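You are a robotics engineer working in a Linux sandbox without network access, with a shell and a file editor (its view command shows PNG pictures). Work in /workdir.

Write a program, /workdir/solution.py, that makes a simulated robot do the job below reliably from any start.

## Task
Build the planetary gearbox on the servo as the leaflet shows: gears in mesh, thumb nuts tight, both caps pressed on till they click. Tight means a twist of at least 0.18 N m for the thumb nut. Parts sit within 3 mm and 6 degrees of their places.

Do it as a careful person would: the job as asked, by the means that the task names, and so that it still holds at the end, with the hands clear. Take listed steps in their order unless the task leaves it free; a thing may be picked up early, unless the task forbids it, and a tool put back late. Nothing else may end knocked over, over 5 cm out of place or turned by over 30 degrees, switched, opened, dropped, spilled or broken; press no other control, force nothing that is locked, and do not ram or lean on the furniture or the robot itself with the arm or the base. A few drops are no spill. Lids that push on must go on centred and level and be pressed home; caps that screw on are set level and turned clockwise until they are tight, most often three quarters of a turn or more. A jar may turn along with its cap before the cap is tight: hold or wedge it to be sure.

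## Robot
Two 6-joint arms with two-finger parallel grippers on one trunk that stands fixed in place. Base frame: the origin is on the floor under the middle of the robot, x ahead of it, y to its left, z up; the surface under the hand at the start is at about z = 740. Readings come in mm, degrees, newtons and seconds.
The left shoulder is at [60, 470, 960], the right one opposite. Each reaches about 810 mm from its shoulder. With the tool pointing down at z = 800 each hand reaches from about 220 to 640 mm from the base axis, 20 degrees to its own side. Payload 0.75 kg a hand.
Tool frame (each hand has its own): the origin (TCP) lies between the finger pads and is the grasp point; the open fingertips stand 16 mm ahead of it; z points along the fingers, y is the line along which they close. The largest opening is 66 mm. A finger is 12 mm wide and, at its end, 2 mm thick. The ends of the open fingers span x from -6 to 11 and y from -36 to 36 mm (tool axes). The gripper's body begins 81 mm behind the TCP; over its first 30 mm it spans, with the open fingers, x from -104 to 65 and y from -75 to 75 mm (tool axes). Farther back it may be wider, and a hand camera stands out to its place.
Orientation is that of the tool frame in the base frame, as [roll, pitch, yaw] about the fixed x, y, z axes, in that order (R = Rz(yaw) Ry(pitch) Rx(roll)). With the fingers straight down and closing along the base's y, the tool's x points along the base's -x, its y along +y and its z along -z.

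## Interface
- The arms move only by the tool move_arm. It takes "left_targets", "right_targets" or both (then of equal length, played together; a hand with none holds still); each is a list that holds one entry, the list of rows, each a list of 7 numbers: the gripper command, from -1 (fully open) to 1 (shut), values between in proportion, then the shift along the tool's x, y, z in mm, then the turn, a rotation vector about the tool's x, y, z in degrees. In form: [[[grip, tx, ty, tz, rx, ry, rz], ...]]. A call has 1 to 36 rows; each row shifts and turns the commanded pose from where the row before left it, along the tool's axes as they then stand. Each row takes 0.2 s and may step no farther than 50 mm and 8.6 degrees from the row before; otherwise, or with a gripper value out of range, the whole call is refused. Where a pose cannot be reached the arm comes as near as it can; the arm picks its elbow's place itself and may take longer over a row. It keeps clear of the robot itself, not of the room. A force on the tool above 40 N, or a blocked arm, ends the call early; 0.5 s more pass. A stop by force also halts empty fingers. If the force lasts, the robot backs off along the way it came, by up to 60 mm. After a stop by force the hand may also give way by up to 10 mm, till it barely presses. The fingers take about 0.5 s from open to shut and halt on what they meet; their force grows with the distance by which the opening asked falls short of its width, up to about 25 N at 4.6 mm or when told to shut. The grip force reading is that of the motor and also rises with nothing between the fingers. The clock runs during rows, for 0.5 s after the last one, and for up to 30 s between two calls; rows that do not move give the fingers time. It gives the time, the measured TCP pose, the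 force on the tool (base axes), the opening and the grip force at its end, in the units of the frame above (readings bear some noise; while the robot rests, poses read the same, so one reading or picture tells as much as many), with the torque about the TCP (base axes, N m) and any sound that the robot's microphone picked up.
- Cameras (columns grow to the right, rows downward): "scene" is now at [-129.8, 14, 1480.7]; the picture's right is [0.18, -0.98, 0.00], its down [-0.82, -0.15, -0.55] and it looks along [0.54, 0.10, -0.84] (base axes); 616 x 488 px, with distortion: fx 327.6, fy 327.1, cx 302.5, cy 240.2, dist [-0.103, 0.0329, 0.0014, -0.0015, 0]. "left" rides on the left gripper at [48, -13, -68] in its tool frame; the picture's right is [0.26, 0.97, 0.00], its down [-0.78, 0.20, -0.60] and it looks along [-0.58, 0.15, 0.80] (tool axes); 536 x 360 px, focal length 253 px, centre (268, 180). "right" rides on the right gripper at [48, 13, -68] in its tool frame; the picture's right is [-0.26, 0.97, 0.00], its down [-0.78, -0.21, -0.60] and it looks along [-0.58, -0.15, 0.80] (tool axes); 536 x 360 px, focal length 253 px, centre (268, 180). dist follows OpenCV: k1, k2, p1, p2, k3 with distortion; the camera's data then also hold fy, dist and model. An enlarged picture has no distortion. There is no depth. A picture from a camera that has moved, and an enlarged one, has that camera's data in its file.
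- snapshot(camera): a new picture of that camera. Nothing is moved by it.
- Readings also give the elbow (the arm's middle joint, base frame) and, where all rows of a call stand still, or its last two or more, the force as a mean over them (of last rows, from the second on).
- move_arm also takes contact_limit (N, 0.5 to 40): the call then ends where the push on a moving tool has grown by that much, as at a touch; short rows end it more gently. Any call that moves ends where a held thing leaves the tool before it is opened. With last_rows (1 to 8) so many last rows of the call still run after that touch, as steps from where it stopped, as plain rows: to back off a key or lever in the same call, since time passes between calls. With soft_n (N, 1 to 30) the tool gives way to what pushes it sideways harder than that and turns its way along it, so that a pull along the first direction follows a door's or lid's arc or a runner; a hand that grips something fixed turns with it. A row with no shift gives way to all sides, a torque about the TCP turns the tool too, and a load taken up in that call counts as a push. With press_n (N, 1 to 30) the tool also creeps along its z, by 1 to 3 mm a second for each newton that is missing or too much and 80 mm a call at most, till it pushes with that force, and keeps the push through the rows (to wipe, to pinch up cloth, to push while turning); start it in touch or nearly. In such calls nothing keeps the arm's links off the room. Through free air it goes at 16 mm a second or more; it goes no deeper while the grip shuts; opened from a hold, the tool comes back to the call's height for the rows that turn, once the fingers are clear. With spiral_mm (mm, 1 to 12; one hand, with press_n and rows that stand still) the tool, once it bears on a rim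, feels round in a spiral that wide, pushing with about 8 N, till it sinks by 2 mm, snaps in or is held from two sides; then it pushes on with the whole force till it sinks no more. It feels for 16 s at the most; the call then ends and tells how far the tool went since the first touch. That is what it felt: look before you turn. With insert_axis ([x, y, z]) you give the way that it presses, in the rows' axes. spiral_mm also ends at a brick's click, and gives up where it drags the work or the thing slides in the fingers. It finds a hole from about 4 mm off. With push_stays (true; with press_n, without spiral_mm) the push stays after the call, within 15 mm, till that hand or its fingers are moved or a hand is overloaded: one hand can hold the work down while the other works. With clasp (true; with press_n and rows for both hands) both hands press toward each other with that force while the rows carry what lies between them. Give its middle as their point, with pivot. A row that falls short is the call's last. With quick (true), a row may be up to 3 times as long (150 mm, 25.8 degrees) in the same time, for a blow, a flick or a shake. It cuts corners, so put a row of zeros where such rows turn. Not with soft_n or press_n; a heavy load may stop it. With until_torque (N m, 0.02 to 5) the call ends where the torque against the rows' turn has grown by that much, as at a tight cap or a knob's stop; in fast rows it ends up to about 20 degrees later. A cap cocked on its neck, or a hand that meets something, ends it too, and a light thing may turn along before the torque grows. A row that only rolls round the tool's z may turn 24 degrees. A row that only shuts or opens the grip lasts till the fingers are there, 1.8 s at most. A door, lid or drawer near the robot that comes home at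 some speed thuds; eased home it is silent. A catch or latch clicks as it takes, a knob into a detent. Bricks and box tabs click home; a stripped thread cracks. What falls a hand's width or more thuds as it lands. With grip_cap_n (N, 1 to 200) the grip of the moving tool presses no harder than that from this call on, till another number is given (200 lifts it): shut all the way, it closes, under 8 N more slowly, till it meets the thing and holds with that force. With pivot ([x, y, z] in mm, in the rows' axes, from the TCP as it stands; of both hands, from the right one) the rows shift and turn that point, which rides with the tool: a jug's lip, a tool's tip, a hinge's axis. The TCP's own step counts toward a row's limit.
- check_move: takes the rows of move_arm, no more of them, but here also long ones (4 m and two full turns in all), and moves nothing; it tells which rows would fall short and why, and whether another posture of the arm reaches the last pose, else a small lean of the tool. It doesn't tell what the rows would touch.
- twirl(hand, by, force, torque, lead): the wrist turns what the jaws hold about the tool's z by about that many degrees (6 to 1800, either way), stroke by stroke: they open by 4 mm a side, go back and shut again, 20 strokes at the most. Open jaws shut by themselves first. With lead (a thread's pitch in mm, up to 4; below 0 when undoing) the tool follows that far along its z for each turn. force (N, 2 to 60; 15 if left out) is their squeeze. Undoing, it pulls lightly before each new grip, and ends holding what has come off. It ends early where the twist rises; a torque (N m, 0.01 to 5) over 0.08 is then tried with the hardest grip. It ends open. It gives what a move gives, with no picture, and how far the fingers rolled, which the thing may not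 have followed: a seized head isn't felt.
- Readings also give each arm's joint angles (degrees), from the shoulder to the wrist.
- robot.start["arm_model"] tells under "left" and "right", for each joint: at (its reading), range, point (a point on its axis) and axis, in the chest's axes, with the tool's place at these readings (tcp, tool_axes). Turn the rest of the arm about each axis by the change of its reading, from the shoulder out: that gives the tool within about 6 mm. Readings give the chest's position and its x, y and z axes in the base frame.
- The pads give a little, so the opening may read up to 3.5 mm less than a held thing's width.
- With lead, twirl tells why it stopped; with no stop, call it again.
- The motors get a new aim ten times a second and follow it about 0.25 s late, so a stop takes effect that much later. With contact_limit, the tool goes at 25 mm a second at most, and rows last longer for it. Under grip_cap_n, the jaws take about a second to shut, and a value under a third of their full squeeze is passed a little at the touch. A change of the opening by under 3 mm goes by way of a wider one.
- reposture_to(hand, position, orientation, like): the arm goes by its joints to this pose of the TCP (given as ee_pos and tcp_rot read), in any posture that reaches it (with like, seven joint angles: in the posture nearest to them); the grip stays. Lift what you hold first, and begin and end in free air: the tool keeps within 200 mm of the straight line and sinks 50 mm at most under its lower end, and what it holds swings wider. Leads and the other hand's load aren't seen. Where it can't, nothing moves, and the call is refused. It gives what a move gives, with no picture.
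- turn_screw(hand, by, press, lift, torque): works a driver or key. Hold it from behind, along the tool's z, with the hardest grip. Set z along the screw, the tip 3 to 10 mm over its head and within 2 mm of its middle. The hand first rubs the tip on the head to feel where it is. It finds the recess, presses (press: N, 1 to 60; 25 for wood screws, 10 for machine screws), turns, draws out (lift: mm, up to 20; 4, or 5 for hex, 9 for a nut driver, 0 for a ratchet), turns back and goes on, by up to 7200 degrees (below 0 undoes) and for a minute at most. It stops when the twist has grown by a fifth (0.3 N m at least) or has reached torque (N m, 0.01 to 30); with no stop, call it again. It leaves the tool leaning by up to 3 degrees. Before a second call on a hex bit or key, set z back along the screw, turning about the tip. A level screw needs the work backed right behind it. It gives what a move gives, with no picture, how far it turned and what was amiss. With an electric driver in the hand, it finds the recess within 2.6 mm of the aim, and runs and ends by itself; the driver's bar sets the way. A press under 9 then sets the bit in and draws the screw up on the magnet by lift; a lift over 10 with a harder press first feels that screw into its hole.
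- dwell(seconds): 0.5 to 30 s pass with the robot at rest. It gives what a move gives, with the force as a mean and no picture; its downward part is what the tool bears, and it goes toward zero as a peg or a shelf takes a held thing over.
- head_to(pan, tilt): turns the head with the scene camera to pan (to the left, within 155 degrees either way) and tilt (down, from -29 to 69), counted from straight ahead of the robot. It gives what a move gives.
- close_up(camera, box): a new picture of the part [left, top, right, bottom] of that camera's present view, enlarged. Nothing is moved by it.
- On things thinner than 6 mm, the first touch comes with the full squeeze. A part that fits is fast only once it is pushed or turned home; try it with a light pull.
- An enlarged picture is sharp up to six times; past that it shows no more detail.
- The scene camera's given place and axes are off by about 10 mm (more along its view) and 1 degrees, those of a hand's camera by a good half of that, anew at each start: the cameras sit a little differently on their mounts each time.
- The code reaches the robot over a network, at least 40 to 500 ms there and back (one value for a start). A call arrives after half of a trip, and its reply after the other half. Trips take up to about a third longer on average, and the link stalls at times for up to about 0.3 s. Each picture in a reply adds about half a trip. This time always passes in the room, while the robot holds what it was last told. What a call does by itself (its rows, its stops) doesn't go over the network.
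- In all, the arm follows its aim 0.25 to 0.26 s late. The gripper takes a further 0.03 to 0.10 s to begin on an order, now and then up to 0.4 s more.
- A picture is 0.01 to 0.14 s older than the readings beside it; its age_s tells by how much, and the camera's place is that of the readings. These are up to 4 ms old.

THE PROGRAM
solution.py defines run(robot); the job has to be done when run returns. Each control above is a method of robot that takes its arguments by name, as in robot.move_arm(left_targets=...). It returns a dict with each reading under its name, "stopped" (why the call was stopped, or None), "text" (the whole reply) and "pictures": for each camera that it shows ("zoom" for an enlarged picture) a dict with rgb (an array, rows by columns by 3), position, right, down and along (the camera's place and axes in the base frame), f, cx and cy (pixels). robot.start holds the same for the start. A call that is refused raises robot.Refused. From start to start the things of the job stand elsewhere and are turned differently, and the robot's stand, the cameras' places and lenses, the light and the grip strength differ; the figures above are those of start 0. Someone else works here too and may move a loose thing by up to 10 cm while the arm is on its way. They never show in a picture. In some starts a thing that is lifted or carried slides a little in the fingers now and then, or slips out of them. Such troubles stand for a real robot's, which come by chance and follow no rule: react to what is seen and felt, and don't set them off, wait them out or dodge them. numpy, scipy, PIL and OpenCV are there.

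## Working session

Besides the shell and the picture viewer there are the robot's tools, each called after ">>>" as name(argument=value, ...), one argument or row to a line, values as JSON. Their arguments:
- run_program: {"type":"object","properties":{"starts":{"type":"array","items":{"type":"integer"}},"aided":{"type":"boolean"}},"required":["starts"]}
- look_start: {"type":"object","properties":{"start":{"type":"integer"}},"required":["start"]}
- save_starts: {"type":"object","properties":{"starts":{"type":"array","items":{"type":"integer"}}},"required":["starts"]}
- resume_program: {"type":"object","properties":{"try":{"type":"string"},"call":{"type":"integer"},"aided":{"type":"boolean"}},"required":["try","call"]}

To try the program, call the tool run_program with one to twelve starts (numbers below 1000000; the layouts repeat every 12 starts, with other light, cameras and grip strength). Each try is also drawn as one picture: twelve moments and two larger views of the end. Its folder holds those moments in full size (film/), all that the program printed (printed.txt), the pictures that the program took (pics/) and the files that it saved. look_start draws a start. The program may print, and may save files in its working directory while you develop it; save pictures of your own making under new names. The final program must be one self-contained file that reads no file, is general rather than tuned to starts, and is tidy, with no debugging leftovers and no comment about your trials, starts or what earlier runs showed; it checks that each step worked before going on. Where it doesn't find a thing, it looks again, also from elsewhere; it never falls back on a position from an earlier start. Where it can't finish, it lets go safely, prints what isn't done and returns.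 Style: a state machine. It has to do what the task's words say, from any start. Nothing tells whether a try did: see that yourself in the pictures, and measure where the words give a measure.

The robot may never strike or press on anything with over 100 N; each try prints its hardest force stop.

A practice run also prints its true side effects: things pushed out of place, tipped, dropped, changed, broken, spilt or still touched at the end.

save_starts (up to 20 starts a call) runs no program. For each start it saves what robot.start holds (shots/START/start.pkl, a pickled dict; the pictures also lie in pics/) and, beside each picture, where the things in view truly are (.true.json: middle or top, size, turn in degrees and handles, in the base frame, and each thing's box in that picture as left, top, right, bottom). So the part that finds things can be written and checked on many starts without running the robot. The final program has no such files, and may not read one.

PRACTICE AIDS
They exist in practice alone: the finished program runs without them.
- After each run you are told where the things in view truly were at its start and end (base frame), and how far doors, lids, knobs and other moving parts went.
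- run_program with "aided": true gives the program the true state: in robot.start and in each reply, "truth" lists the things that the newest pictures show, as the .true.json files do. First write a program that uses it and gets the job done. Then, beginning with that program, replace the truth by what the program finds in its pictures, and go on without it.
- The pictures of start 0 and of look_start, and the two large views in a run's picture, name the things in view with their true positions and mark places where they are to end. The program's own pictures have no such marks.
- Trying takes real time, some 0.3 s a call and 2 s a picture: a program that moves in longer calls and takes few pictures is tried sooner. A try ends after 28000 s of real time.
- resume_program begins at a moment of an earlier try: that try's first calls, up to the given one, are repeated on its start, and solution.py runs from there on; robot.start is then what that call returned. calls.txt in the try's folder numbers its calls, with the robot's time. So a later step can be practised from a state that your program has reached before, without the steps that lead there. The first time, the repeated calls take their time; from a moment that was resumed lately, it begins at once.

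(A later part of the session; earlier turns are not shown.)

```bash
cd /workdir/dev; cat src/40_arm.py src/50_calib.py
```

```text
# ---------------------------------------------------------------- the arms

TOOL_LENGTH, FOREARM, UPPER_ARM, WRIST_REACH = 199.72, 300.0, np.array([59.5, 0.0, 300.0]), 599.0
FINGERS_DOWN = np.diag([-1.0, 1.0, -1.0])
OPEN_WIDTH, FINGERTIP = 66.0, np.array([0.0, 0.0, 16.0])
JOINT_LOW = np.array([-170, -95, 26, -120, 14, -168.0])
JOINT_HIGH = np.array([170, 68.5, 165, 120, 122, 168.0])
FRICTION = np.array([0.14, 0, 0.38, 0.18, 0.25, 0.25])    # degrees by which a moving joint trails its command
GIVE = np.array([0, 0.18, 0.28, 0, 0, 0])                 # degrees by which a joint yields to 1 N m
SHOULDER_DROOP, SHOULDER_FRICTION, ELBOW_DROOP = -0.00245, 0.00175, -0.38    # the first two per mm of the wrist's reach


class Arm:
    """One arm: its kinematics with calibrated errors, its camera, and moves that allow for friction."""

    def __init__(self, robot, side):
        self.robot, self.side = robot, side
        self.sign = -1 if side == "left" else 1
        self.shoulder = np.add(robot.start["chest position"], robot.start["arm_model"][side]["point"][1])
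        self.offsets = np.zeros(6)
        self.heading = np.zeros(6)
        self.trims = np.zeros((2, 6))
        self.grip = -1.0
        self.held = None
        self.clicked = False
        self._read(robot.start)
        self.command = self.forward(self.joints)
        picture = robot.start["pictures"][side]
        self.camera = Camera(robot, side, picture)
        self.mount = self.stated_mount = inv(self.command) @ camera_pose(picture)

    # kinematics

    def forward(self, joints):
        a, b, c, d, e, f = np.radians(joints)
        axes = about_z(self.sign * a) @ about_y(b)
        elbow = self.shoulder + axes @ UPPER_ARM
        axes = axes @ about_y(c)
        wrist = elbow + FOREARM * axes[:, 2]
        axes = axes @ about_z(self.sign * d) @ about_y(e) @ about_z(self.sign * f)
        return frame(wrist + TOOL_LENGTH * axes[:, 2], axes)

    def inverse(self, pose):
        """Joint angles for a pose; the arm is stretched out where the pose is too far away."""
        wrist = pose[:3, 3] - TOOL_LENGTH * pose[:3, 2] - self.shoulder
        upper, crook = norm(UPPER_ARM), np.arctan2(UPPER_ARM[0], UPPER_ARM[2])
        bend = np.arccos(np.clip((wrist @ wrist - upper ** 2 - FOREARM ** 2) / (2 * upper * FOREARM), -1, 1))
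        swing = np.arctan2(wrist[1], wrist[0])
        lift = (np.arctan2(np.hypot(*wrist[:2]), wrist[2]) - crook
                - np.arctan2(FOREARM * np.sin(bend), upper + FOREARM * np.cos(bend)))
        hand = (about_z(swing) @ about_y(lift + bend + crook)).T @ pose[:3, :3]
        return np.degrees([self.sign * swing, lift, bend + crook, self.sign * np.arctan2(hand[1, 2], hand[0, 2]),
                           np.arccos(np.clip(hand[2, 2], -1, 1)), self.sign * np.arctan2(hand[2, 1], -hand[2, 0])])

    def solve(self, pose):
        """The joint readings at which the tool truly has this pose."""
        return self.inverse(pose) - self.offsets

    def reaches(self, pose, spare=0.0):
        joints = self.solve(pose)
        return bool((joints >= JOINT_LOW + spare).all() and (joints <= JOINT_HIGH).all())

    def within_reach(self, pose):
        """A pose, drawn in toward the shoulder if the arm would be all but stretched there."""
        wrist = pose[:3, 3] - TOOL_LENGTH * pose[:3, 2] - self.shoulder
        excess = np.hypot(*wrist[:2]) - np.sqrt(max(WRIST_REACH ** 2 - wrist[2] ** 2, 0))
        return frame((*polar(-max(excess, 0), bearing(wrist)), 0)) @ pose

    def distance(self, point):
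        return np.hypot(*(point[:2] - self.shoulder[:2]))

    def stance(self, point, tilt=0.0, roll=0.0):
        """A tool pose with the fingers down, tilted outward and rolled; at roll 0 the camera is on the near side."""
        swing = bearing(np.asarray(point) - self.shoulder)
        return frame(point, rot("z", swing) @ rot("y", -tilt) @ rot("z", roll) @ FINGERS_DOWN)

    def _attitude(self, pose):
        axes = rot("z", -bearing(pose[:3, 3] - self.shoulder)) @ pose[:3, :3] @ FINGERS_DOWN
        return Rotation.from_matrix(axes).as_euler("XYZ", degrees=True)

    def _with_attitude(self, point, attitude):
        return frame(point, rot("z", bearing(point - self.shoulder)) @ rot("XYZ", attitude) @ FINGERS_DOWN)

    @property
    def tool(self):
        return self.forward(self.joints + self.offsets)

    # readings

    def _polish(self, joints, pose):
        """Joint angles that agree with a pose reading, which has finer steps than they have."""
        here = self.forward(joints)
        rows = np.array([gap(here, self.forward(joints + 0.01 * unit)) * 100 for unit in np.eye(6)]).T
        return joints + np.linalg.solve(rows.T @ rows + 0.3 * np.eye(6), rows.T @ gap(here, pose))

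    def _read(self, reply):
        side = self.side
        pose = frame(reply[side + "_ee_pos"], rot("xyz", reply[side + "_tcp_rot"]))
        self.joints = self._polish(np.delete(reply[side + "_joint angles"], 2), pose)
        self.width = reply[side + "_width"]
        self.force = np.array(reply[side + "_wrist_force"])
        self.twist = self.tool[:3, 2] @ reply[side + "_moment"]
        for sound in re.findall("snap|click|pop", "".join(re.findall("heard:.*", reply["text"]))):
            self.clicked = sound != "pop"
        self.reply = reply

    def _lose_step(self):
        self.heading = np.zeros(6)
        self.command = self.forward(self.joints + self.lead(self.joints))

    # moves

    def lead(self, joints):
        """How far the command must lie beyond a joint's angle for it to get there, against weight and friction."""
        reach = 306 * np.sin(np.radians(joints[1] + 11.2)) + FOREARM * np.sin(np.radians(joints[1] + joints[2]))
        lead = self.heading * FRICTION + np.abs(self.heading) * np.where(self.heading > 0, *self.trims)
        return lead + [0, reach * (SHOULDER_DROOP + self.heading[1] * SHOULDER_FRICTION), ELBOW_DROOP, 0, 0, 0]

    def send(self, commands, **options):
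        """Plays commanded poses as rows. Tells whether all of them ran."""
        rows = []
        for command in commands:
            step = gap(self.command, command)
            count = int(max(norm(step[:3]) / 48, norm(step[3:]) / 8.4)) + 1
            for k in range(count, 0, -1):
                step = gap(self.command, command) / k
                rows.append([float(self.grip), *map(float, step)])
                self.command = self.command @ nudge(step)
        return self._play(rows, **options)

    def _play(self, rows, **options):
        for first in range(0, len(rows), 36):
            self._read(self.robot.move_arm(**{self.side + "_targets": [rows[first:first + 36]]}, **options))
            if self.reply["stopped"] or "out of reach" in self.reply["text"]:
                self._lose_step()
                self.command = self.forward(self.joints)
                return False
        return True

    def follow(self, path, still=0, **options):
        """Goes through joint readings, leading each joint by the amount that friction holds it back."""
        last, aim, commands = self.joints, self.inverse(self.command), []
        for joints in path:
            moving = np.abs(joints - last) > 0.04
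            self.heading = np.where(moving, np.sign(joints - last), self.heading)
            last = np.where(moving, joints, last)
            aim = np.where(moving, joints + self.lead(joints), aim)
            aim[2] = max(aim[2], 15)
            commands.append(self.forward(aim))
        return self.send(commands + commands[-1:] * still, **options)

    def roll(self, degrees, rate=24.0, **options):
        """Turns the hand about its own axis by `rate` degrees a row. Tells whether all rows ran."""
        count = int(abs(degrees) / rate) + 1
        self.command = self.command @ nudge([0, 0, 0, 0, 0, degrees])
        return self._play([[float(self.grip), 0, 0, 0, 0, 0, float(degrees / count)]] * count, **options)

    def press(self, newtons):
        """Pushes straight down on what the tool touches, by bending the joints that bear such a force."""
        levers = np.array([self.tool[2, 3] - self.forward(self.joints + self.offsets + 0.01 * unit)[2, 3] for unit in np.eye(6)])
        bend = GIVE * newtons * levers / 1000 / np.radians(0.01)
        self.heading[1:3] = 1
        start = self.inverse(self.command)
        goal = np.where(GIVE > 0, self.joints + self.lead(self.joints) + bend, start)
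        return self.send([self.forward(start + (goal - start) * share) for share in (0.25, 0.5, 0.75, 1, 1, 1)])

    def _learn(self, goal, before):
        """Adjusts the lead of the joints that were to move, by how far they fell short."""
        asked = np.abs(goal - before) > 0.04
        self.trims[(self.heading < 0).astype(int), range(6)] += 0.6 * asked * np.clip(goal - self.joints, -0.6, 0.6)
        self.trims = np.clip(self.trims, -1.2, 1.2)

    def line(self, start, goal, step=40.0, turn=7.0):
        """Tool poses along a straight line."""
        first, last = self._attitude(start), self._attitude(goal)
        run = goal[:3, 3] - start[:3, 3]
        count = int(max(norm(run) / step, norm(last - first) / turn)) + 1
        return [self._with_attitude(start[:3, 3] + share * run, first + share * (last - first))
                for share in np.arange(1, count + 1) / count]

    def move(self, *goals, step=40.0, ease=4.0):
        """Goes through free air by straight lines, slowly over the last `ease` mm."""
        stops = [self.tool, *goals]
        if not self.reaches(goals[-1], -9):
            raise Trouble(f"the {self.side} arm cannot get there")
        path = [self.solve(pose) for start, goal in zip(stops, goals) for pose in self.line(start, goal, step)]
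        before = path[-2] if len(path) > 1 else self.joints
        length = max(norm(gap(self.forward(before), self.forward(path[-1])) * [1, 1, 1, 2, 2, 2]), 1e-6)
        if length > 2 * ease:
            path[-1:-1] = [path[-1] + (before - path[-1]) * ease * k / length for k in (1.0, 0.3)]
        if not self.follow(path, still=1):
            raise Trouble(f"the {self.side} arm was stopped on its way")

    def settle(self, goal, across=0.6, along=1.5, tries=6):
        """Corrects small errors until the fingertips are within the given mm of the goal, sideways and in height."""
        for attempt in range(tries + 1):
            miss = place(self.tool, FINGERTIP) - place(goal, FINGERTIP)
            twist = norm(gap(self.tool, goal)[3:])
            log("   settle", miss, twist, self.solve(goal) - self.joints, self.heading.astype(int))  #D
            if max(np.hypot(*miss[:2]) / across, abs(miss[2]) / along, twist / 1.2) < 1 + 0.12 * attempt:
                return True
            if attempt == tries:
                return False
            before, joints = self.joints, self._cheapest(goal)
            self.follow([joints], still=1)
            self._learn(joints, before)

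    def _cheapest(self, goal):
        """Joint readings that bring the fingertips to the goal while the wrist, which sticks and slips, stays as it is."""
        joints = self.solve(goal)
        keep = np.abs(joints - self.joints) < [0, 0, 0, 0.45, 0.45, 0.6]
        joints = np.where(keep, self.joints, joints)
        tips = [place(self.forward(joints + self.offsets + 0.01 * unit), FINGERTIP) for unit in np.eye(7, 6, -1)[:4]]
        rows = (np.array(tips[1:]) - tips[0]).T * 100
        joints[:3] += np.linalg.solve(rows.T @ rows + 0.05 * np.eye(3), rows.T @ (place(goal, FINGERTIP) - tips[0]))
        return joints

    def synchronise(self):
        """Makes the commanded pose known again, by naming it outright. For free air only."""
        self._lose_step()
        command = self.command
        self._read(self.robot.reposture_to(
            hand=self.side, position=command[:3, 3].tolist(), like=self.reply[self.side + "_joint angles"],
            orientation=Rotation.from_matrix(command[:3, :3]).as_euler("xyz", degrees=True).tolist()))

    def relax(self):
        """Takes all push out of the joints, leaving the tool where it is."""
        self.heading = np.zeros(6)
        self.send([self.forward(self.joints + self.lead(self.joints))])

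    def jaws(self, width, **options):
        """Opens the fingers to a width, or shuts them with width 0."""
        self.grip = 1 - 2 * min(width, OPEN_WIDTH) / OPEN_WIDTH
        self.send([self.command] * 2, **options)

    def look(self, point=None, radius=0.0):
        """A picture from the hand's camera with the fingers left out, enlarged round a ball where one is given."""
        view = self.camera.look(self.tool @ self.mount, point, radius)
        for patch in Fingers(self.width).patches():
            view.blank(place(inv(self.mount), patch), 1.5 * view.f / self.camera.focal)
        return view
# ---------------------------------------------------------------- calibration

MOUNT_DOUBT = [4, 4, 8, 0.5, 0.5, 0.5]
SCENE_DOUBT = [8, 8, 16, 1, 1, 1]
OFFSET_DOUBT = np.array([1, 1.5, 1.5, 3, 2.5, 2.5])


def scaled(pose, factor):
    """A pose in a camera's axes, moved along its line of sight."""
    return frame(pose[:3, 3] * factor, pose[:3, :3])


def fit_fingers(sights, mount):
    """The tool's pose in the camera's axes, from pictures of the open and the half shut fingers."""
    prior, spread = inv(mount), doubt(MOUNT_DOUBT, mount)
    view, shape = sights[0]
    leads = search(view, shape, [scaled(prior, factor) for factor in np.arange(0.76, 1.27, 0.03)], spread, 14, keep=8)
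    fits = [refine(sights, lead.pose, prior, spread, (8, 6, 4, 3, 2, 1.5, 1, 1)) for lead in leads]
    return max(fits, key=lambda fit: fit.score)


def fit_servo(view, poses, shape, spread, reach):
    """The best fit of the servo near poses that are given in the base frame."""
    fits = search(view, shape, [inv(view.eye) @ pose for pose in poses], spread, reach)
    fits = [refine([(view, shape)], fit.pose, fit.pose, spread, (5, 3, 2, 1.5, 1, 1)) for fit in fits[:2]]
    return max(fits, key=lambda fit: fit.score * fit.share)


def plate_colour(view, servo):
    """The colour that the servo's grey plate has in a picture."""
    pixels = view.pixels(place(servo, drum((56, PLATE_TOP), (60, PLATE_TOP), (69, PLATE_TOP))))
    columns, rows = pixels[view.usable(pixels)].round().astype(int).T
    return np.median(view.rgb[rows, columns], axis=0)


def viewpoints(arm, target, count):
    """Tool poses from which the hand's camera sees a point, with joint angles as unlike as can be."""
    toward, found = bearing(target - arm.shoulder), []
    for swing, reach, height, tilt, roll in itertools.product(
            range(-24, 25, 8), range(340, 620, 40), (100, 160), (0, 15, 30), range(-120, 121, 30)):
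        point = np.r_[arm.shoulder[:2] + polar(reach, toward + swing), target[2] + height]
        if 260 < point[0] < target[0] + 20:
            pose = arm.stance(point, tilt, roll)
            x, y, z = place(inv(pose @ arm.mount), target)
            if 150 < z < 380 and abs(x) < 0.3 * z and -0.4 < y / z < -0.1 and arm.reaches(pose, 12):
                found.append(pose)
    joints = np.array([arm.solve(pose) * [3, 2, 1.5, 1, 1.5, 0.8] for pose in found])
    chosen = [int(np.argmin([norm(pose[:3, 3] - target) for pose in found]))]
    while len(chosen) < count:
        chosen.append(int(norm(joints[:, None] - joints[chosen], axis=2).min(axis=1).argmax()))
    return [found[k] for k in sorted(chosen, key=lambda k: joints[k, 5])]


class Calibration:
    """Joint offsets, the cameras' places and the servo's pose that agree best with all sightings of servo and fingers."""

    def __init__(self, arms, eye, servo, fit):
        self.arms, self.stated_eye, self.start = arms, eye, servo
        self.values = np.zeros(36)
        self.doubts = np.r_[100, 100, 100, 0.1, 0.1, 30, SCENE_DOUBT, np.tile(np.r_[OFFSET_DOUBT, MOUNT_DOUBT], 2)]
        self.terms = []
        self._add(fit, doubt([0.5, 0.5, 0.5, 0.1, 0.1, 0.1]), lambda: inv(self.eye) @ self.servo)
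        self._adopt(self.values)

    def _add(self, fit, slack, expected):
        root = np.linalg.cholesky(inv(inv(fit.info + 1e-4 * np.eye(6)) + slack)).T
        self.terms.append(lambda: root @ gap(fit.pose, expected()))

    def add_fingers(self, arm, fit):
        self._add(fit, doubt([0.1, 0.1, 0.1, 0.1, 0.1, 0.1]), lambda: inv(arm.mount))

    def add_servo(self, arm, joints, fit):
        slack = doubt([0.6, 0.6, 0.6, 0.2, 0.2, 0.2], inv(arm.mount @ fit.pose))
        self._add(fit, slack, lambda: inv(arm.forward(joints + arm.offsets) @ arm.mount) @ self.servo)

    def _adopt(self, values):
        self.servo = self.start @ nudge(values[:6])
        self.eye = self.stated_eye @ nudge(values[6:12])
        for arm, own in zip(self.arms, values[12:].reshape(2, 12)):
            arm.offsets, arm.mount = own[:6], arm.stated_mount @ nudge(own[6:])

    def _misses(self, values):
        self._adopt(values)
        misses = [term() for term in self.terms]
        return np.concatenate([miss / (1 + miss @ miss / 25) ** 0.35 for miss in misses] + [values / self.doubts])

    def solve(self):
        """Adopts the best values and tells how far each sighting lies off, in standard deviations."""
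        self.values = least_squares(self._misses, self.values, x_scale=np.minimum(self.doubts, 5), max_nfev=25, xtol=1e-4).x
        self._adopt(self.values)
        return np.array([norm(term()) for term in self.terms])
```

```bash
cd /workdir/dev; cat src/60_bench.py src/70_plan.py
```

```text
# ---------------------------------------------------------------- the bench and the loose parts

TABLE_HEIGHT, BOARD_THICKNESS = 740.0, 9.0
MAP_ORIGIN, MAP_CELL, MAP_SIZE = np.array([120.0, -480.0]), 2.0, (380, 570)


class Part:
    """A loose part: its pose has the origin at its foot and z along its axis."""

    def __init__(self, kind, pose, score=0.8, evidence=0.0):
        self.kind, self.pose, self.score, self.evidence = kind, pose, score, evidence
        self.inspected = False

    @property
    def middle(self):
        return place(self.pose, (0, 0, self.kind.height / 2))

    def apart(self, point):
        return np.hypot(*(self.middle[:2] - point[:2]))


class Bench:
    """The table, the board on it and the large things round them, mapped from one picture."""

    def __init__(self, view, servo):
        self.top, self.table = servo[2, 3], servo[2, 3] - BOARD_THICKNESS
        wood = self._from_above(view, view.coloured(BOARD_COLOUR) * (1 - view.coloured(NUT.colour)), self.top)
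        _, labels = cv2.connectedComponents(cv2.morphologyEx(wood, cv2.MORPH_OPEN, disc(3)))
        rows, columns = self._cells(place(servo, drum((100, 0), (130, 0))))
        wood = labels == np.bincount(labels[rows, columns], minlength=2)[1:].argmax() + 1
        middle, size, angle = cv2.minAreaRect(np.argwhere(wood).astype(np.float32))
        self.board = frame(np.r_[MAP_ORIGIN + MAP_CELL * np.array(middle), self.top], rot("z", angle))
        self.half = np.array(size) * MAP_CELL / 2
        flat = self._from_above(view, view.coloured(TABLE_COLOUR), self.table)
        flat |= self.inland(self._grid(self.top)).reshape(MAP_SIZE) > -8
        taken = cv2.morphologyEx(1 - flat, cv2.MORPH_OPEN, disc(32 / MAP_CELL))
        taken[[0, -1]] = taken[:, [0, -1]] = 1
        self.room = MAP_CELL * (cv2.distanceTransform(1 - taken, cv2.DIST_L2, 5) - cv2.distanceTransform(taken, cv2.DIST_L2, 5))

    @staticmethod
    def _grid(height):
        cells = np.indices(MAP_SIZE).reshape(2, -1).T
        return np.c_[MAP_ORIGIN + MAP_CELL * cells, np.full(len(cells), height)]

    def _from_above(self, view, mask, height):
        pixels = view.pixels(self._grid(height)).reshape(*MAP_SIZE, 2).astype(np.float32)
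        return cv2.remap(mask, pixels, None, cv2.INTER_NEAREST)

    @staticmethod
    def _cells(points):
        cells = np.round((np.asarray(points)[..., :2] - MAP_ORIGIN) / MAP_CELL).astype(int)
        return tuple(np.moveaxis(np.clip(cells, 0, np.subtract(MAP_SIZE, 1)), -1, 0))

    def inland(self, points):
        """How far points lie within the board's edge; below zero outside it."""
        local = (np.asarray(points)[..., :2] - self.board[:2, 3]) @ self.board[:2, :2]
        return (self.half - np.abs(local)).min(axis=-1)

    def downhill(self, point):
        """The bearing that leads straight over the board's nearest edge."""
        local = (point[:2] - self.board[:2, 3]) @ self.board[:2, :2]
        axis = np.argmin(self.half - np.abs(local))
        return bearing(self.board[:2, axis] * local[axis])

    def level(self, points, margin=0.0):
        return np.where(self.inland(points) > -margin, self.top, self.table)

    def clear(self, points):
        """How far points are from the large things round the work; below zero among them."""
        return self.room[self._cells(points)]


def resting(kind, view, pixel, axes, level):
    """The pose of a part whose middle shows at a pixel and whose lowest point is at a level."""
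    centre = np.array([0, 0, kind.height / 2])
    return frame(view.meet(pixel, level - ((kind.hull - centre) @ axes[2]).min()) - axes @ centre, axes)


def likeness(view, kind, pose):
    """How well a part's patch in the picture agrees with the pixels of its colour, from 0 to 1."""
    inside = np.bitwise_or.reduce([view.patch(place(pose, piece)) for piece in kind.pieces[kind is COVER:]])
    if kind is RING:
        inside &= 1 - view.patch(place(pose, drum((44, 8))))
    band = int(np.clip(4 * view.f / pose[2, 3], 2, 25))
    x, y, width, height = cv2.boundingRect(inside)
    box = np.s_[max(y - band, 0):y + height + band, max(x - band, 0):x + width + band]
    inside, free, mask = inside[box], view.free[box], view.coloured(kind.colour)[box]
    around = cv2.dilate(inside, disc(band)) - inside
    within, without = ((mask * free * region).sum() / max((free * region).sum(), 1) for region in (inside, around))
    return np.clip((within - without) / kind.vivid, 0, 1)


def fit_part(view, kind, pixel, bench, slack, thorough):
    """The part of a kind that shows within `slack` mm of a pixel: upright, or if `thorough` in any posture."""
    spot = view.meet(pixel, bench.top + kind.height / 2)
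    inland = bench.inland(spot)
    levels = [level for level, near in ((bench.top, inland > -slack - 8), (bench.table, inland < slack + 8)) if near]

    def attempt(attitudes, levels, deviations, keep):
        poses = [inv(view.eye) @ resting(kind, view, pixel, axes, level) for axes in attitudes for level in levels]
        fits = search(view, kind.shape, poses, doubt(deviations, frame((0, 0, kind.height / 2))), slack, keep)
        alike = [likeness(view, kind, fit.pose) for fit in fits]
        return [Part(kind, view.eye @ fit.pose, fit.score * min(1, 0.4 + fit.share) * like ** 0.5, fit.evidence * like)
                for fit, like in zip(fits, alike)]

    upright = [rot("z", yaw) for yaw in (range(0, 120, 6) if kind is COVER else [0])]
    found = [part for level in levels for part in attempt(upright, [level], [20, 20, 1.5, 1, 1, 4], 2)]
    for part in found:
        inland = bench.inland(part.pose[:3, 3])
        if inland < -2 if part.pose[2, 3] > bench.top - BOARD_THICKNESS / 2 else inland > 3 - kind.radius:
            part.score *= 0.85
    best = max(found, key=lambda part: part.score)
    if thorough:
        attitudes = []
        if abs(bench.inland(best.pose[:3, 3])) < kind.radius + 6:
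            attitudes += [(tilt, bench.downhill(spot)) for tilt in (8, 16, 24, 35, 50, 65) if tilt * kind.radius < 900]
        if best.score < 0.7 and kind.radius < 30:
            attitudes += [(180, 0)] + [(tilt, way) for tilt in [25] + kind.lying for way in range(0, 360, 20)]
        if attitudes:
            yaw = bearing(best.pose[:2, 0])
            attitudes = [rot("z", way) @ rot("y", tilt) @ rot("z", yaw - way) for tilt, way in attitudes]
            other = max(attempt(attitudes, levels[-1:], [5, 5, 5, 8, 8, 4], 8), key=lambda part: part.evidence)
            if other.evidence > 1.12 * best.evidence:
                best = other
    if kind is SLEEVE and best.pose[2, 2] < 0:
        best.pose = best.pose @ frame((0, 0, kind.height), rot("y", 180))
    return best


def spot_parts(view, kind, bench, thorough=False):
    """The parts of a kind that the patches of its colour in a picture turn out to be."""
    scale = view.f / norm(view.meet(view.size / 2, bench.top) - view.eye[:3, 3])
    width = kind.waist if kind is COVER else 2 * kind.radius
    mask = cv2.morphologyEx(view.coloured(kind.colour) * view.free, cv2.MORPH_OPEN, disc(max(1, (1.8 if kind.colour is BLACK else 0.7) * scale)))
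    count, labels, stats, centres = cv2.connectedComponentsWithStats(cv2.morphologyEx(mask, cv2.MORPH_CLOSE, disc(2 * scale)))
    found = []
    for label in range(1, count):
        spot = view.meet(centres[label], bench.top + kind.height / 2)
        area = stats[label, cv2.CC_STAT_AREA] * (norm(spot - view.eye[:3, 3]) / view.f) ** 2
        fill = area / (width * (0.75 * kind.height + 0.55 * width))
        if (0.4 if kind is COVER else 0.12) < fill < 3.2 and bench.clear(spot) > -12:
            seeds = [centres[label]]
            if fill > 1.3:
                pixels = np.argwhere(labels == label)[:, ::-1].astype(np.float32)
                seeds += list(cv2.kmeans(pixels, 2, None, (3, 10, 0.5), 2, cv2.KMEANS_PP_CENTERS)[2])
            found += [fit_part(view, kind, seed, bench, 6 + 0.35 * kind.radius, thorough) for seed in seeds]
    return found


def sift(parts, eye, least=0.25):
    """The likeliest parts that can lie there together, as seen from an eye."""
    kept = []
    for part in sorted(parts, key=lambda part: -part.score - 0.25 * (part.kind.radius > 20)):
        sight = part.middle - eye
        crowded = any(norm(np.cross(sight, other.middle - eye)) / norm(sight) < min(other.kind.radius, 24) + 1
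                      or other.kind is RING and 36 < part.apart(other.middle) < 57
                      or other.kind is COVER and part.kind is SLEEVE and part.apart(other.middle) < 74 for other in kept)
        if part.score > least and not crowded:
            kept.append(part)
    return kept
# ---------------------------------------------------------------- planning grasps and ways

HOVER = 55.0
HAND_BODY = np.array(
    [(x, y, -81) for x in np.linspace(-30, 65, 6) for y in np.linspace(-75, 75, 9)]
    + [(x, y, z) for x in (-30, 65) for y in np.linspace(-75, 75, 7) for z in (-96, -111)]
    + [(x, y, z) for x, z in ((-55, -90), (-80, -92), (-104, -94), (-100, -115)) for y in (-24, 0, 24)]
    + [(x, y, -64) for x in (38, 60) for y in (-24, 0, 24)], float)


def hand_points(width):
    """Points that outline the hand in the tool's frame; those of the fingertips come first."""
    fingers = Fingers(width)
    return np.vstack([fingers.corners(side, back) for back in (0, 7, 14, 24, 36, 50, 65) for side in (-1, 1)] + [HAND_BODY])


class Space:
    """What a hand must keep clear of: the bench, the servo and the loose parts."""

    def __init__(self, bench, servo, parts):
        self.bench = bench
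        foot = servo[2, 3]
        posts = [(*servo[:2, 3], SERVO_RADIUS, foot + 93), (*servo[:2, 3], 24, foot + 102)]
        for part in parts:
            if part.kind is RING:
                posts += [(*place(part.pose, rim)[:2], 9, part.pose[2, 3] + RING.height) for rim in drum((48, 0))]
            elif lean(part.pose) < 10:
                posts += [(*part.pose[:2, 3], radius, part.pose[2, 3] + top) for radius, _, top in part.kind.drums]
            else:
                hull = place(part.pose, part.kind.hull)
                posts.append((*part.middle[:2], norm(hull[:, :2] - part.middle[:2], axis=1).max(), hull[:, 2].max()))
        self.posts = np.array(posts)

    def gap_to_things(self, points):
        x, y, radius, top = self.posts.T[:, :, None]
        return np.maximum(np.hypot(points[:, 0] - x, points[:, 1] - y) - radius, points[:, 2] - top).min()

    def gap_to_bench(self, points):
        return (points[:, 2] - self.bench.level(points, 2)).min()

    def trespass(self, points):
        """How deep low points reach in among the large things, whose heights are not known."""
        return np.minimum(8 - self.bench.clear(points), (self.bench.table + 110 - points[:, 2]) / 2).max()

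    def crowding(self, pose, points):
        """A cost that grows as the hand comes near things."""
        points = place(pose, points)
        return (max(0, 7 - self.gap_to_things(points)) ** 2 + max(0, 7 - self.gap_to_bench(points[24:])) ** 2
                + 4 * max(0, 1 - self.gap_to_bench(points[:24])) ** 2 + 0.8 * max(0, self.trespass(points)))


def upright_frame(pose):
    """A part's pose with the spin about its own axis taken out."""
    tilt = np.cross((0, 0, 1), pose[:3, 2])
    axis = tilt / norm(tilt) if norm(tilt) > 1e-6 else np.array([1.0, 0, 0])
    return frame(pose[:3, 3], nudge(np.r_[0, 0, 0, axis * lean(pose)])[:3, :3])


class Grasp:
    """A way to take a part: the fingers close across `yaw`, and lean by `tilt` about the line along which they close."""

    def __init__(self, arm, part, yaw, tilt, cost=0.0):
        self.arm, self.part, self.yaw, self.tilt, self.cost = arm, part, yaw, tilt, cost
        kind = part.kind
        self.opening = min(kind.waist + 14, OPEN_WIDTH)
        slant = np.radians(tilt)
        height = kind.hold + 4 * np.cos(slant) + 5 * abs(np.sin(slant))
        self.pose = (upright_frame(part.pose) @ frame((0, 0, height), rot("z", yaw))
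                     @ frame((0, 48.5 * (kind is RING), 0), rot("y", -tilt) @ FINGERS_DOWN)
                     @ frame((-(kind is not NUT) * 1.5 - abs(np.sin(slant)) * 2, 0, -12)))

    def backed(self, distance):
        return backed(self.pose, distance)


def backed(pose, distance):
    """A tool pose drawn back, half along the fingers and half upward."""
    way = np.array([0, 0, 1]) - pose[:3, 2]
    return frame(way * distance / norm(way)) @ pose


def awkwardness(arm, pose):
    """A cost for joint angles near their limits; infinite beyond them."""
    joints = arm.solve(pose)
    if (joints < JOINT_LOW).any() or (joints > JOINT_HIGH).any():
        return np.inf
    return 0.03 * abs(joints[5]) + 0.04 * abs(joints[3]) + 0.4 * max(0, 40 - joints[2]) + 0.4 * max(0, 26 - joints[4])


def grasps(arm, part, space, tilts):
    """The grasps that an arm can reach, cheapest first."""
    found, swing = [], bearing(part.pose[:3, 2] if lean(part.pose) > 30 else part.middle - arm.shoulder)
    points = hand_points(min(part.kind.waist + 14, OPEN_WIDTH))
    for yaw, tilt in itertools.product(range(-180, 180, 15), tilts):
        grasp = Grasp(arm, part, swing + yaw, tilt)
        grasp.cost = max(awkwardness(arm, grasp.pose), awkwardness(arm, grasp.backed(HOVER)))
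        if grasp.cost < np.inf and grasp.pose[2, 2] < -0.54:
            grasp.cost += max(space.crowding(grasp.backed(back), points) for back in (0, 25, HOVER)) + 0.15 * abs(tilt)
            found.append(grasp)
    return sorted(found, key=lambda grasp: grasp.cost)


def way(arm, start, goal, space, points):
    """The stops of the lowest way from one tool pose to another that passes clear over things, or None."""
    ends = [place(pose, points) for pose in (start, goal)]
    near = max(0, *map(space.trespass, ends))
    for height in max(start[2, 3], goal[2, 3]) + np.arange(0, 200, 12):
        up, over = (arm.within_reach(raised(pose, height - pose[2, 3])) for pose in (start, goal))
        legs = [arm.line(a, b, 25, 12) for a, b in ((start, up), (up, over), (over, goal))]
        joints = np.array([arm.solve(pose) for leg in legs for pose in leg])
        if (joints[:, 3:] < JOINT_LOW[3:] - 2).any() or (joints[:, 3:] > JOINT_HIGH[3:] + 4).any():
            continue
        rising, level, sinking = (np.vstack([place(pose, points) for pose in leg]) for leg in legs)
        if (space.gap_to_things(level) > 14 and space.gap_to_bench(level) > 14 and space.trespass(level) <= near
                and all(space.gap_to_things(leg) > min(space.gap_to_things(end), 10) - 3 for leg, end in zip((rising, sinking), ends))):
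            return [up, over, goal]
    return None
```

```bash
cd /workdir/dev; cat src/80_cell.py
```

```text
# ---------------------------------------------------------------- seeing and handling parts

HEAD_PAN, HEAD_TILT = 10, 50
PARKS = {"left": np.array([330.0, 480.0, 1000.0]), "right": np.array([330.0, -400.0, 1000.0])}
TILES = [(x, y) for x in (350, 620) for y in (380, 100, -180)]


class Load:
    """A part in a hand, with its pose in the tool's frame."""

    def __init__(self, kind, pose, width):
        self.kind, self.pose, self.width = kind, pose, width


class Cell:
    """The robot, what it knows of the scene, and the steps that move loose parts about."""

    def __init__(self, robot):
        self.robot = robot
        self.arms = self.left, self.right = Arm(robot, "left"), Arm(robot, "right")
        self.scene = Camera(robot, "scene", robot.start["pictures"]["scene"])
        self.eye = self.servo = self.bench = None
        self.mounted, self.parts, self.ghosts, self.reserved = [], [], [], []

    def space(self, without=None):
        return Space(self.bench, self.servo, [part for part in self.parts if part is not without])

    # getting to know the scene

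    def calibrate(self):
        """Finds the servo, then the errors of cameras and joints from pictures of it and of the fingers."""
        fingers = {}
        for arm in self.arms:
            arm.synchronise()
            sights = []
            for width in (26, OPEN_WIDTH):
                arm.jaws(width)
                view = arm.camera.look(arm.mount, (0, 0, -6), 14 + 0.3 * width)
                sights.insert(0, (view, Fingers(arm.width)))
            fingers[arm] = fit_fingers(sights, arm.mount)
            log("fingers", fingers[arm].score)  #D
            arm.move(arm.stance(PARKS[arm.side]))
        self.robot.head_to(pan=HEAD_PAN, tilt=HEAD_TILT)
        self.eye = camera_pose(self.robot.snapshot(camera="scene")["pictures"]["scene"])
        shape = servo_shape()
        view, close, fit = self.find_servo(TABLE_HEIGHT + BOARD_THICKNESS, 20)
        servo = self.eye @ fit.pose
        self.scene.grey = view.grey = plate_colour(close, servo)
        calibration = Calibration(self.arms, self.eye, frame(servo[:3, 3], rot("z", bearing(servo[:3, 0]))), fit)
        for arm in self.arms:
            calibration.add_fingers(arm, fingers[arm])
        calibration.solve()
        for arm in self.arms:
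            greys = []
            for pose in viewpoints(arm, calibration.servo[:3, 3] + (0, 0, 55), 7 if arm is self.left else 5):
                arm.move(pose)
                near = arm.look(calibration.servo[:3, 3] + (0, 0, 55), 125)
                seen = [inv(near.eye) @ calibration.servo @ frame(axes=rot("z", yaw)) for yaw in (-4, 0, 4)]
                fit = fit_servo(near, [near.eye @ scaled(pose, factor) for pose in seen for factor in (0.95, 1, 1.05)],
                                shape, doubt([30, 30, 30, 5, 5, 5]), 45)
                log("view", fit.score, fit.share)  #D
                if fit.score > 0.5:
                    calibration.add_servo(arm, arm.joints, fit)
                    greys.append(plate_colour(near, near.eye @ fit.pose))
            arm.camera.grey = np.median(greys, axis=0)
            arm.move(arm.stance(PARKS[arm.side]))
        misses = calibration.solve()
        log("calibration", misses.round(1), calibration.values[12:], calibration.servo[:3, 3])  #D
        self.eye = view.eye = calibration.eye
        self.servo = calibration.servo
        self.bench = Bench(view, self.servo)

    def find_servo(self, height, slack):
        """Searches the bench for the servo with the scene camera. Returns a wide view, a close one and the fit in that."""
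        shape = servo_shape(self.mounted)
        view = self.scene.look(self.eye, (480, 100, height), 400)
        seeds = [frame((x, y, height), rot("z", yaw)) for x in (400, 520, 640) for y in range(-120, 361, 120) for yaw in range(0, 120, 20)]
        servo = self.eye @ fit_servo(view, seeds, shape, doubt([40, 40, 0.4 * slack, 1, 1, 15]), 80).pose
        close = self.scene.look(self.eye, servo[:3, 3] + (0, 0, 45), 120)
        fit = fit_servo(close, [servo @ frame(axes=rot("z", yaw)) for yaw in range(-60, 60, 6)], shape,
                        doubt([40, 40, slack, 0.1 * slack, 0.1 * slack, 10]), 15)
        log("find servo", fit.score, fit.share, (self.eye @ fit.pose)[:3, 3], bearing((self.eye @ fit.pose)[:3, 0]))  #D
        if fit.score < 0.3:
            raise Trouble("the servo is not to be seen")
        return view, close, fit

    def track_servo(self):
        """Notes where the servo stands, if it has been moved."""
        view = self.scene.look(self.eye, self.servo[:3, 3] + (0, 0, 45), 120)
        fit = fit_servo(view, [self.servo], servo_shape(self.mounted), doubt([5, 5, 2, 0.5, 0.5, 3]), 5)
        log("track servo", fit.score, fit.share, gap(self.servo, self.eye @ fit.pose))  #D
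        if fit.score < 0.45 or norm(gap(self.servo, self.eye @ fit.pose)[:2]) > 5:
            servo = self.eye @ self.find_servo(self.bench.top, 2)[2].pose
            yaw = bearing(self.servo[:3, 0]) + wrap(bearing(servo[:3, 0]) - bearing(self.servo[:3, 0]), 120)
            self.servo = frame((*servo[:2, 3], self.bench.top), rot("z", yaw))

    def park(self, arm):
        if norm(arm.tool[:3, 3] - PARKS[arm.side]) > 40:
            self.travel(arm, arm.stance(PARKS[arm.side]))

    def servo_hull(self):
        top = max([PLATE_TOP] + [z + kind.height for kind, (_, _, z) in self.mounted])
        return place(self.servo, drum((67, 0), (SERVO_RADIUS, 38), (SERVO_RADIUS, top)))

    def mask_servo(self, view):
        view.blank(place(inv(view.eye), self.servo_hull()), 2)

    def survey(self):
        """Looks over the whole bench for loose parts; those that the servo hides are kept in mind."""
        for arm in self.arms:
            self.park(arm)
        self.track_servo()
        found = []
        for x, y in TILES:
            view = self.scene.look(self.eye, (x, y, self.bench.top), 170)
            self.mask_servo(view)
            found += [part for kind in KINDS for part in spot_parts(view, kind, self.bench)]
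        found = sift(self.discount(found), self.eye[:3, 3], 0.2)
        shade = cv2.convexHull(view.pixels(self.servo_hull()).astype(np.float32))
        for old in self.parts:
            again = [part for part in found if part.kind is old.kind and part.apart(old.middle) < 18]
            hidden_by_servo = cv2.pointPolygonTest(shade, view.pixels(old.middle[None])[0].tolist(), True) > -8
            if old.inspected and again and old.pose[2, 2] < 0.99 or hidden_by_servo and not again:
                found = [part for part in found if part not in again] + [old]
        self.parts = found
        log("survey", *["%s%s %.2f;" % (p.kind.name[:7], p.middle.round(), p.score) for p in self.parts])  #D

    def discount(self, parts):
        """Lowers the score of parts that a closer look has failed to find before."""
        for part in parts:
            part.score *= 0.6 ** sum(ghost.kind is part.kind and ghost.apart(part.middle) < 12 for ghost in self.ghosts)
        return parts

    def sweep(self, kind):
        """Looks for a part from elsewhere, with the hands' cameras. Tells whether one was found."""
        behind = self.servo[:3, 3] + (110, 0, 0)
        for point in [behind] + [np.array([x, y, self.bench.top]) for x in (320, 500, 660) for y in (420, 220, 20, -180)]:
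            arm = min(self.arms, key=lambda arm: arm.distance(point))
            stand = point + np.r_[polar(-max(90, arm.distance(point) - 560), bearing(point - arm.shoulder)), 190]
            self.travel(arm, arm.stance(stand, 10))
            view = arm.look()
            self.mask_servo(view)
            known = [part for part in self.parts if part.kind is not kind]
            found = [part for part in sift(known + self.discount(spot_parts(view, kind, self.bench, True)), view.eye[:3, 3], 0.35) if part.kind is kind]
            shot("sweep", view, [(kind.shape, inv(view.eye) @ part.pose) for part in found])  #D
            if found:
                self.parts += found
                return True
        return False

    # moving about

    def outline(self, arm):
        """The points of a hand and its load, in the tool's frame."""
        points = hand_points(arm.width)
        return np.vstack([points, place(arm.held.pose, arm.held.kind.hull)]) if arm.held else points

    def travel(self, arm, goal):
        other = self.right if arm is self.left else self.left
        if norm(goal[:3, 3] - PARKS[arm.side]) > 1:
            self.park(other)
        arm.synchronise()
        stops = way(arm, arm.tool, goal, self.space(), self.outline(arm))
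        if stops is None:
            raise Trouble("there is no clear way for the hand")
        arm.move(*stops, step=30 if arm.held else 45)

    def withdraw(self, arm):
        """Lifts a hand clear of things, and notes whether its load is still there."""
        if arm.held and abs(arm.width - arm.held.width) > 6:
            arm.held = None
        if not arm.held and arm.width < OPEN_WIDTH - 10:
            arm.jaws(arm.width + 8)
        arm.relax()
        low = place(arm.tool, self.outline(arm))[:, 2].min()
        top = self.bench.top + (112 if norm(arm.tool[:2, 3] - self.servo[:2, 3]) < 100 else 45)
        if low < top:
            arm.move(arm.within_reach(raised(arm.tool, top - low)), step=8)

    def inspect(self, arm, part):
        """Looks at a part from close by and notes its pose. Tells whether it is there."""
        kind = part.kind
        view = arm.look(part.middle, kind.radius + 28)
        self.mask_servo(view)
        seen = fit_part(view, kind, view.pixels(part.middle[None])[0], self.bench, 20, True)
        shot("part", view, [(kind.shape, inv(view.eye) @ seen.pose)], kind=kind.name, prior=part.pose)  #D
        log("inspect", kind.name, seen.score, "moved", seen.middle - part.middle, "lean", lean(seen.pose), "z", seen.pose[2, 3] - self.bench.top)  #D
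        if seen.score > 0.38:
            part.pose = seen.pose if lean(seen.pose) > 3 else levelled(seen.pose)
            part.score, part.inspected = seen.score, True
        return seen.score > 0.38

    def pick(self, grasp):
        """Takes a part and lifts it."""
        arm, part = grasp.arm, grasp.part
        arm.grip = 1 - 2 * grasp.opening / OPEN_WIDTH
        self.travel(arm, grasp.backed(HOVER))
        if not self.inspect(arm, part):
            self.parts.remove(part)
            self.ghosts.append(part)
            raise Trouble(f"the {part.kind.name} is not where it was seen")
        planned, grasp = grasp, Grasp(arm, part, grasp.yaw, grasp.tilt)
        change = gap(planned.pose, grasp.pose)
        if norm(change[:3]) > 6 or norm(change[3:]) > 5:
            raise Rethink(f"the {part.kind.name} lies otherwise than it seemed")
        self.close_on(grasp)
        self.parts.remove(part)
        arm.move(arm.within_reach(grasp.backed(HOVER)), step=12)

    def close_on(self, grasp):
        """Goes down over a part and grips it."""
        arm, part = grasp.arm, grasp.part
        above = grasp.backed(part.kind.height - part.kind.hold + 7)
        arm.move(above)
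        arm.settle(above, 2, 3)
        arm.move(grasp.pose, step=5, ease=2)
        arm.settle(grasp.pose, 0.9 if part.kind is NUT else 1.4, 1.0)
        arm.jaws(0)
        log("gripped", arm.width, arm.reply[arm.side + "_grasp_force"], gap(grasp.pose, arm.tool))  #D
        if not -5 < arm.width - part.kind.waist < 2:
            arm.jaws(grasp.opening)
            raise Trouble(f"the fingers missed the {part.kind.name}")
        pose = inv(arm.tool) @ part.pose
        pose[1, 3] = (inv(grasp.pose) @ part.pose)[1, 3]
        arm.held = Load(part.kind, pose, arm.width)

    def see_load(self, arm):
        """Measures how the held part sits in the fingers."""
        load = arm.held
        kind = load.kind
        view = arm.look(place(arm.tool @ load.pose, (0, 0, kind.height / 2)), kind.radius + 14)
        grip = frame(place(inv(load.pose), (0, 0, 12)), load.pose[:3, :3].T)
        prior = inv(arm.mount) @ load.pose
        if kind is RING:
            spread, slides = doubt([1.5, 0.5, 0.7, 0.7, 2, 2], grip), [0]
        else:
            spread, slides = doubt([2, 0.5, 2, 1, 3, 3], grip), [-3, 0, 3]
        fit = search(view, kind.shape, [prior @ frame((0, 0, slide)) for slide in slides], spread, 6)[0]
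        if fit.score < 0.62:
            slips = [grip @ nudge([0, 0, slide, 0, swing, 0]) @ inv(grip) for slide in range(-3, 13, 3) for swing in range(-40, 41, 8)]
            fit = max(fit, search(view, kind.shape, [prior @ slip for slip in slips], spread, 10, 6)[0], key=lambda fit: fit.evidence)
        shot("load", view, [(kind.shape, fit.pose)], kind=kind.name, prior=prior, mount=arm.mount, width=arm.width)  #D
        log("load", fit.score, fit.share, "shift", carry_over(inv(grip)) @ gap(prior, fit.pose), "pose", (arm.mount @ fit.pose)[:3, 2:].T.ravel())  #D
        if fit.score < 0.4:
            raise Trouble(f"the {kind.name} does not show in the fingers")
        load.pose = arm.mount @ fit.pose

    def see_servo(self, arm, point, slack=3.0):
        """Measures the servo's pose as this hand's camera sees it near a point of it."""
        view = arm.look(place(self.servo, np.multiply(point, [0.5, 0.5, 0]) + [0, 0, 60]), 70)
        if arm.held:
            for piece in arm.held.kind.pieces[arm.held.kind is COVER:] if arm.held.kind is not RING else ():
                view.blank(place(inv(arm.mount) @ arm.held.pose, piece))
        shape, spread = servo_shape(self.mounted), doubt([slack, slack, 1, 0.4, 0.4, slack / 2], frame(point))
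        fit = fit_servo(view, [self.servo], shape, spread, 2 * slack)
        if fit.score < 0.5:
            turned = [self.servo @ frame(axes=rot("z", yaw)) for yaw in range(-24, 25, 4)]
            fit = max(fit, fit_servo(view, turned, shape, 4 * spread, 25), key=lambda fit: fit.evidence)
        shot("servo", view, [(shape, fit.pose)], prior=self.servo, mounted=[(k.name, p) for k, p in self.mounted])  #D
        log("servo", fit.score, fit.share, "shift", carry_over(frame(-np.array(point))) @ gap(self.servo, view.eye @ fit.pose))  #D
        if fit.score < 0.36:
            raise Trouble("the servo is not where it was")
        self.servo = levelled(view.eye @ fit.pose @ frame(point)) @ frame(-np.array(point))

    def spots(self, part):
        """Level places in the left arm's reach where a part could stand, and the room that other parts leave there."""
        radius = part.kind.radius
        grid = np.array([(x, y, 0.0) for x in range(230, 640, 12) for y in range(-120, 461, 12)])
        grid[:, 2], inland = self.bench.level(grid), self.bench.inland(grid)
        reach = norm(grid[:, :2] - self.left.shoulder[:2], axis=1)
        keep = ((inland > radius + 8) | (inland < -radius - 10)) & (self.bench.clear(grid) > 18 + radius / 2)
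        keep &= (reach > 260) & (reach < 562)
        for centre, width in [(self.servo[:3, 3], SERVO_RADIUS + 22)] + self.reserved:
            keep &= norm(grid[:, :2] - centre[:2], axis=1) > width + max(radius, 14) + 4
        grid = grid[keep]
        rooms = [norm(grid[:, :2] - other.middle[:2], axis=1) - other.kind.radius - radius for other in self.parts if other is not part]
        return grid, np.array(rooms + [np.full(len(grid), 99.0)])

    def landing(self, arm, part, grip, start):
        """The cost and the tool's pose for standing a part, held at the pose `grip`, in a free place; or None."""
        space, (spots, rooms) = self.space(part), self.spots(part)
        spots, room = spots[rooms.min(axis=0) > 10], rooms.min(axis=0)[rooms.min(axis=0) > 10]
        costs = 0.02 * norm(spots - start[:3, 3], axis=1) + 0.25 * np.maximum(36 - room, 0)
        points, roll = hand_points(part.kind.waist + 12), arm.solve(start)[5]
        chosen, found = [], []
        for k in np.argsort(costs):
            if len(chosen) < 24 and arm.distance(spots[k]) < 720 and all(norm(spots[k] - spot) > 30 for spot in chosen):
                poses = [frame(spots[k], rot("z", yaw)) @ inv(grip) for yaw in range(0, 360, 15)]
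                poses = [(max(awkwardness(arm, pose), awkwardness(arm, backed(pose, HOVER))), pose) for pose in poses]
                poses = [(cost + costs[k] + space.crowding(pose, points) + 0.01 * abs(arm.solve(pose)[5] - roll), pose)
                         for cost, pose in poses if cost < np.inf]
                found += poses
                chosen += [spots[k]] * bool(poses)
        points = np.vstack([points, place(grip, part.kind.hull)])
        for cost, pose in sorted(found, key=lambda option: option[0])[:30]:
            if way(arm, start, backed(pose, 24), space, points):
                return cost, pose
        return None

    def plan_ferry(self, part):
        """The best grasp, of either arm, with which a part can be stood in a free place."""
        space, best = self.space(part), None
        options = [grasp for arm in self.arms for grasp in grasps(arm, part, space, (0, 12, 24, 34, 42, 49, 55, -24, -42))]
        tried = []
        for grasp in sorted(options, key=lambda grasp: grasp.cost):
            if best and grasp.cost + 6 > best[0] or tried.count((grasp.arm, grasp.tilt)) > 1:
                continue
            tried.append((grasp.arm, grasp.tilt))
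            landing = self.landing(grasp.arm, part, inv(grasp.pose) @ part.pose, grasp.backed(HOVER))
            if landing and (not best or grasp.cost + landing[0] < best[0]):
                best = grasp.cost + landing[0], grasp
        return best

    def put_down(self, arm):
        """Stands the held part in a free place."""
        load = arm.held
        part = Part(load.kind, arm.tool @ load.pose)
        landing = self.landing(arm, part, load.pose, arm.tool)
        if not landing:
            raise Trouble(f"there is no place for the {load.kind.name}")
        spot = levelled(landing[1] @ load.pose)
        log("landing", landing[0], spot[:3, 3], arm.solve(landing[1]))  #D
        self.travel(arm, backed(landing[1], 24))
        self.see_load(arm)
        goal = spot @ inv(load.pose)
        arm.move(raised(goal, 6))
        arm.settle(raised(goal, 6), 3, 2, 2)
        arm.move(raised(goal, -2), step=2)
        log("put down", gap(goal, arm.tool), arm.force)  #D
        part.pose = levelled(arm.tool @ load.pose)
        part.pose[2, 3] = spot[2, 3]
        arm.jaws(load.kind.waist + 12)
        arm.held = None
        self.parts.append(part)
        arm.move(arm.within_reach(backed(arm.tool, HOVER)), step=15)
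```

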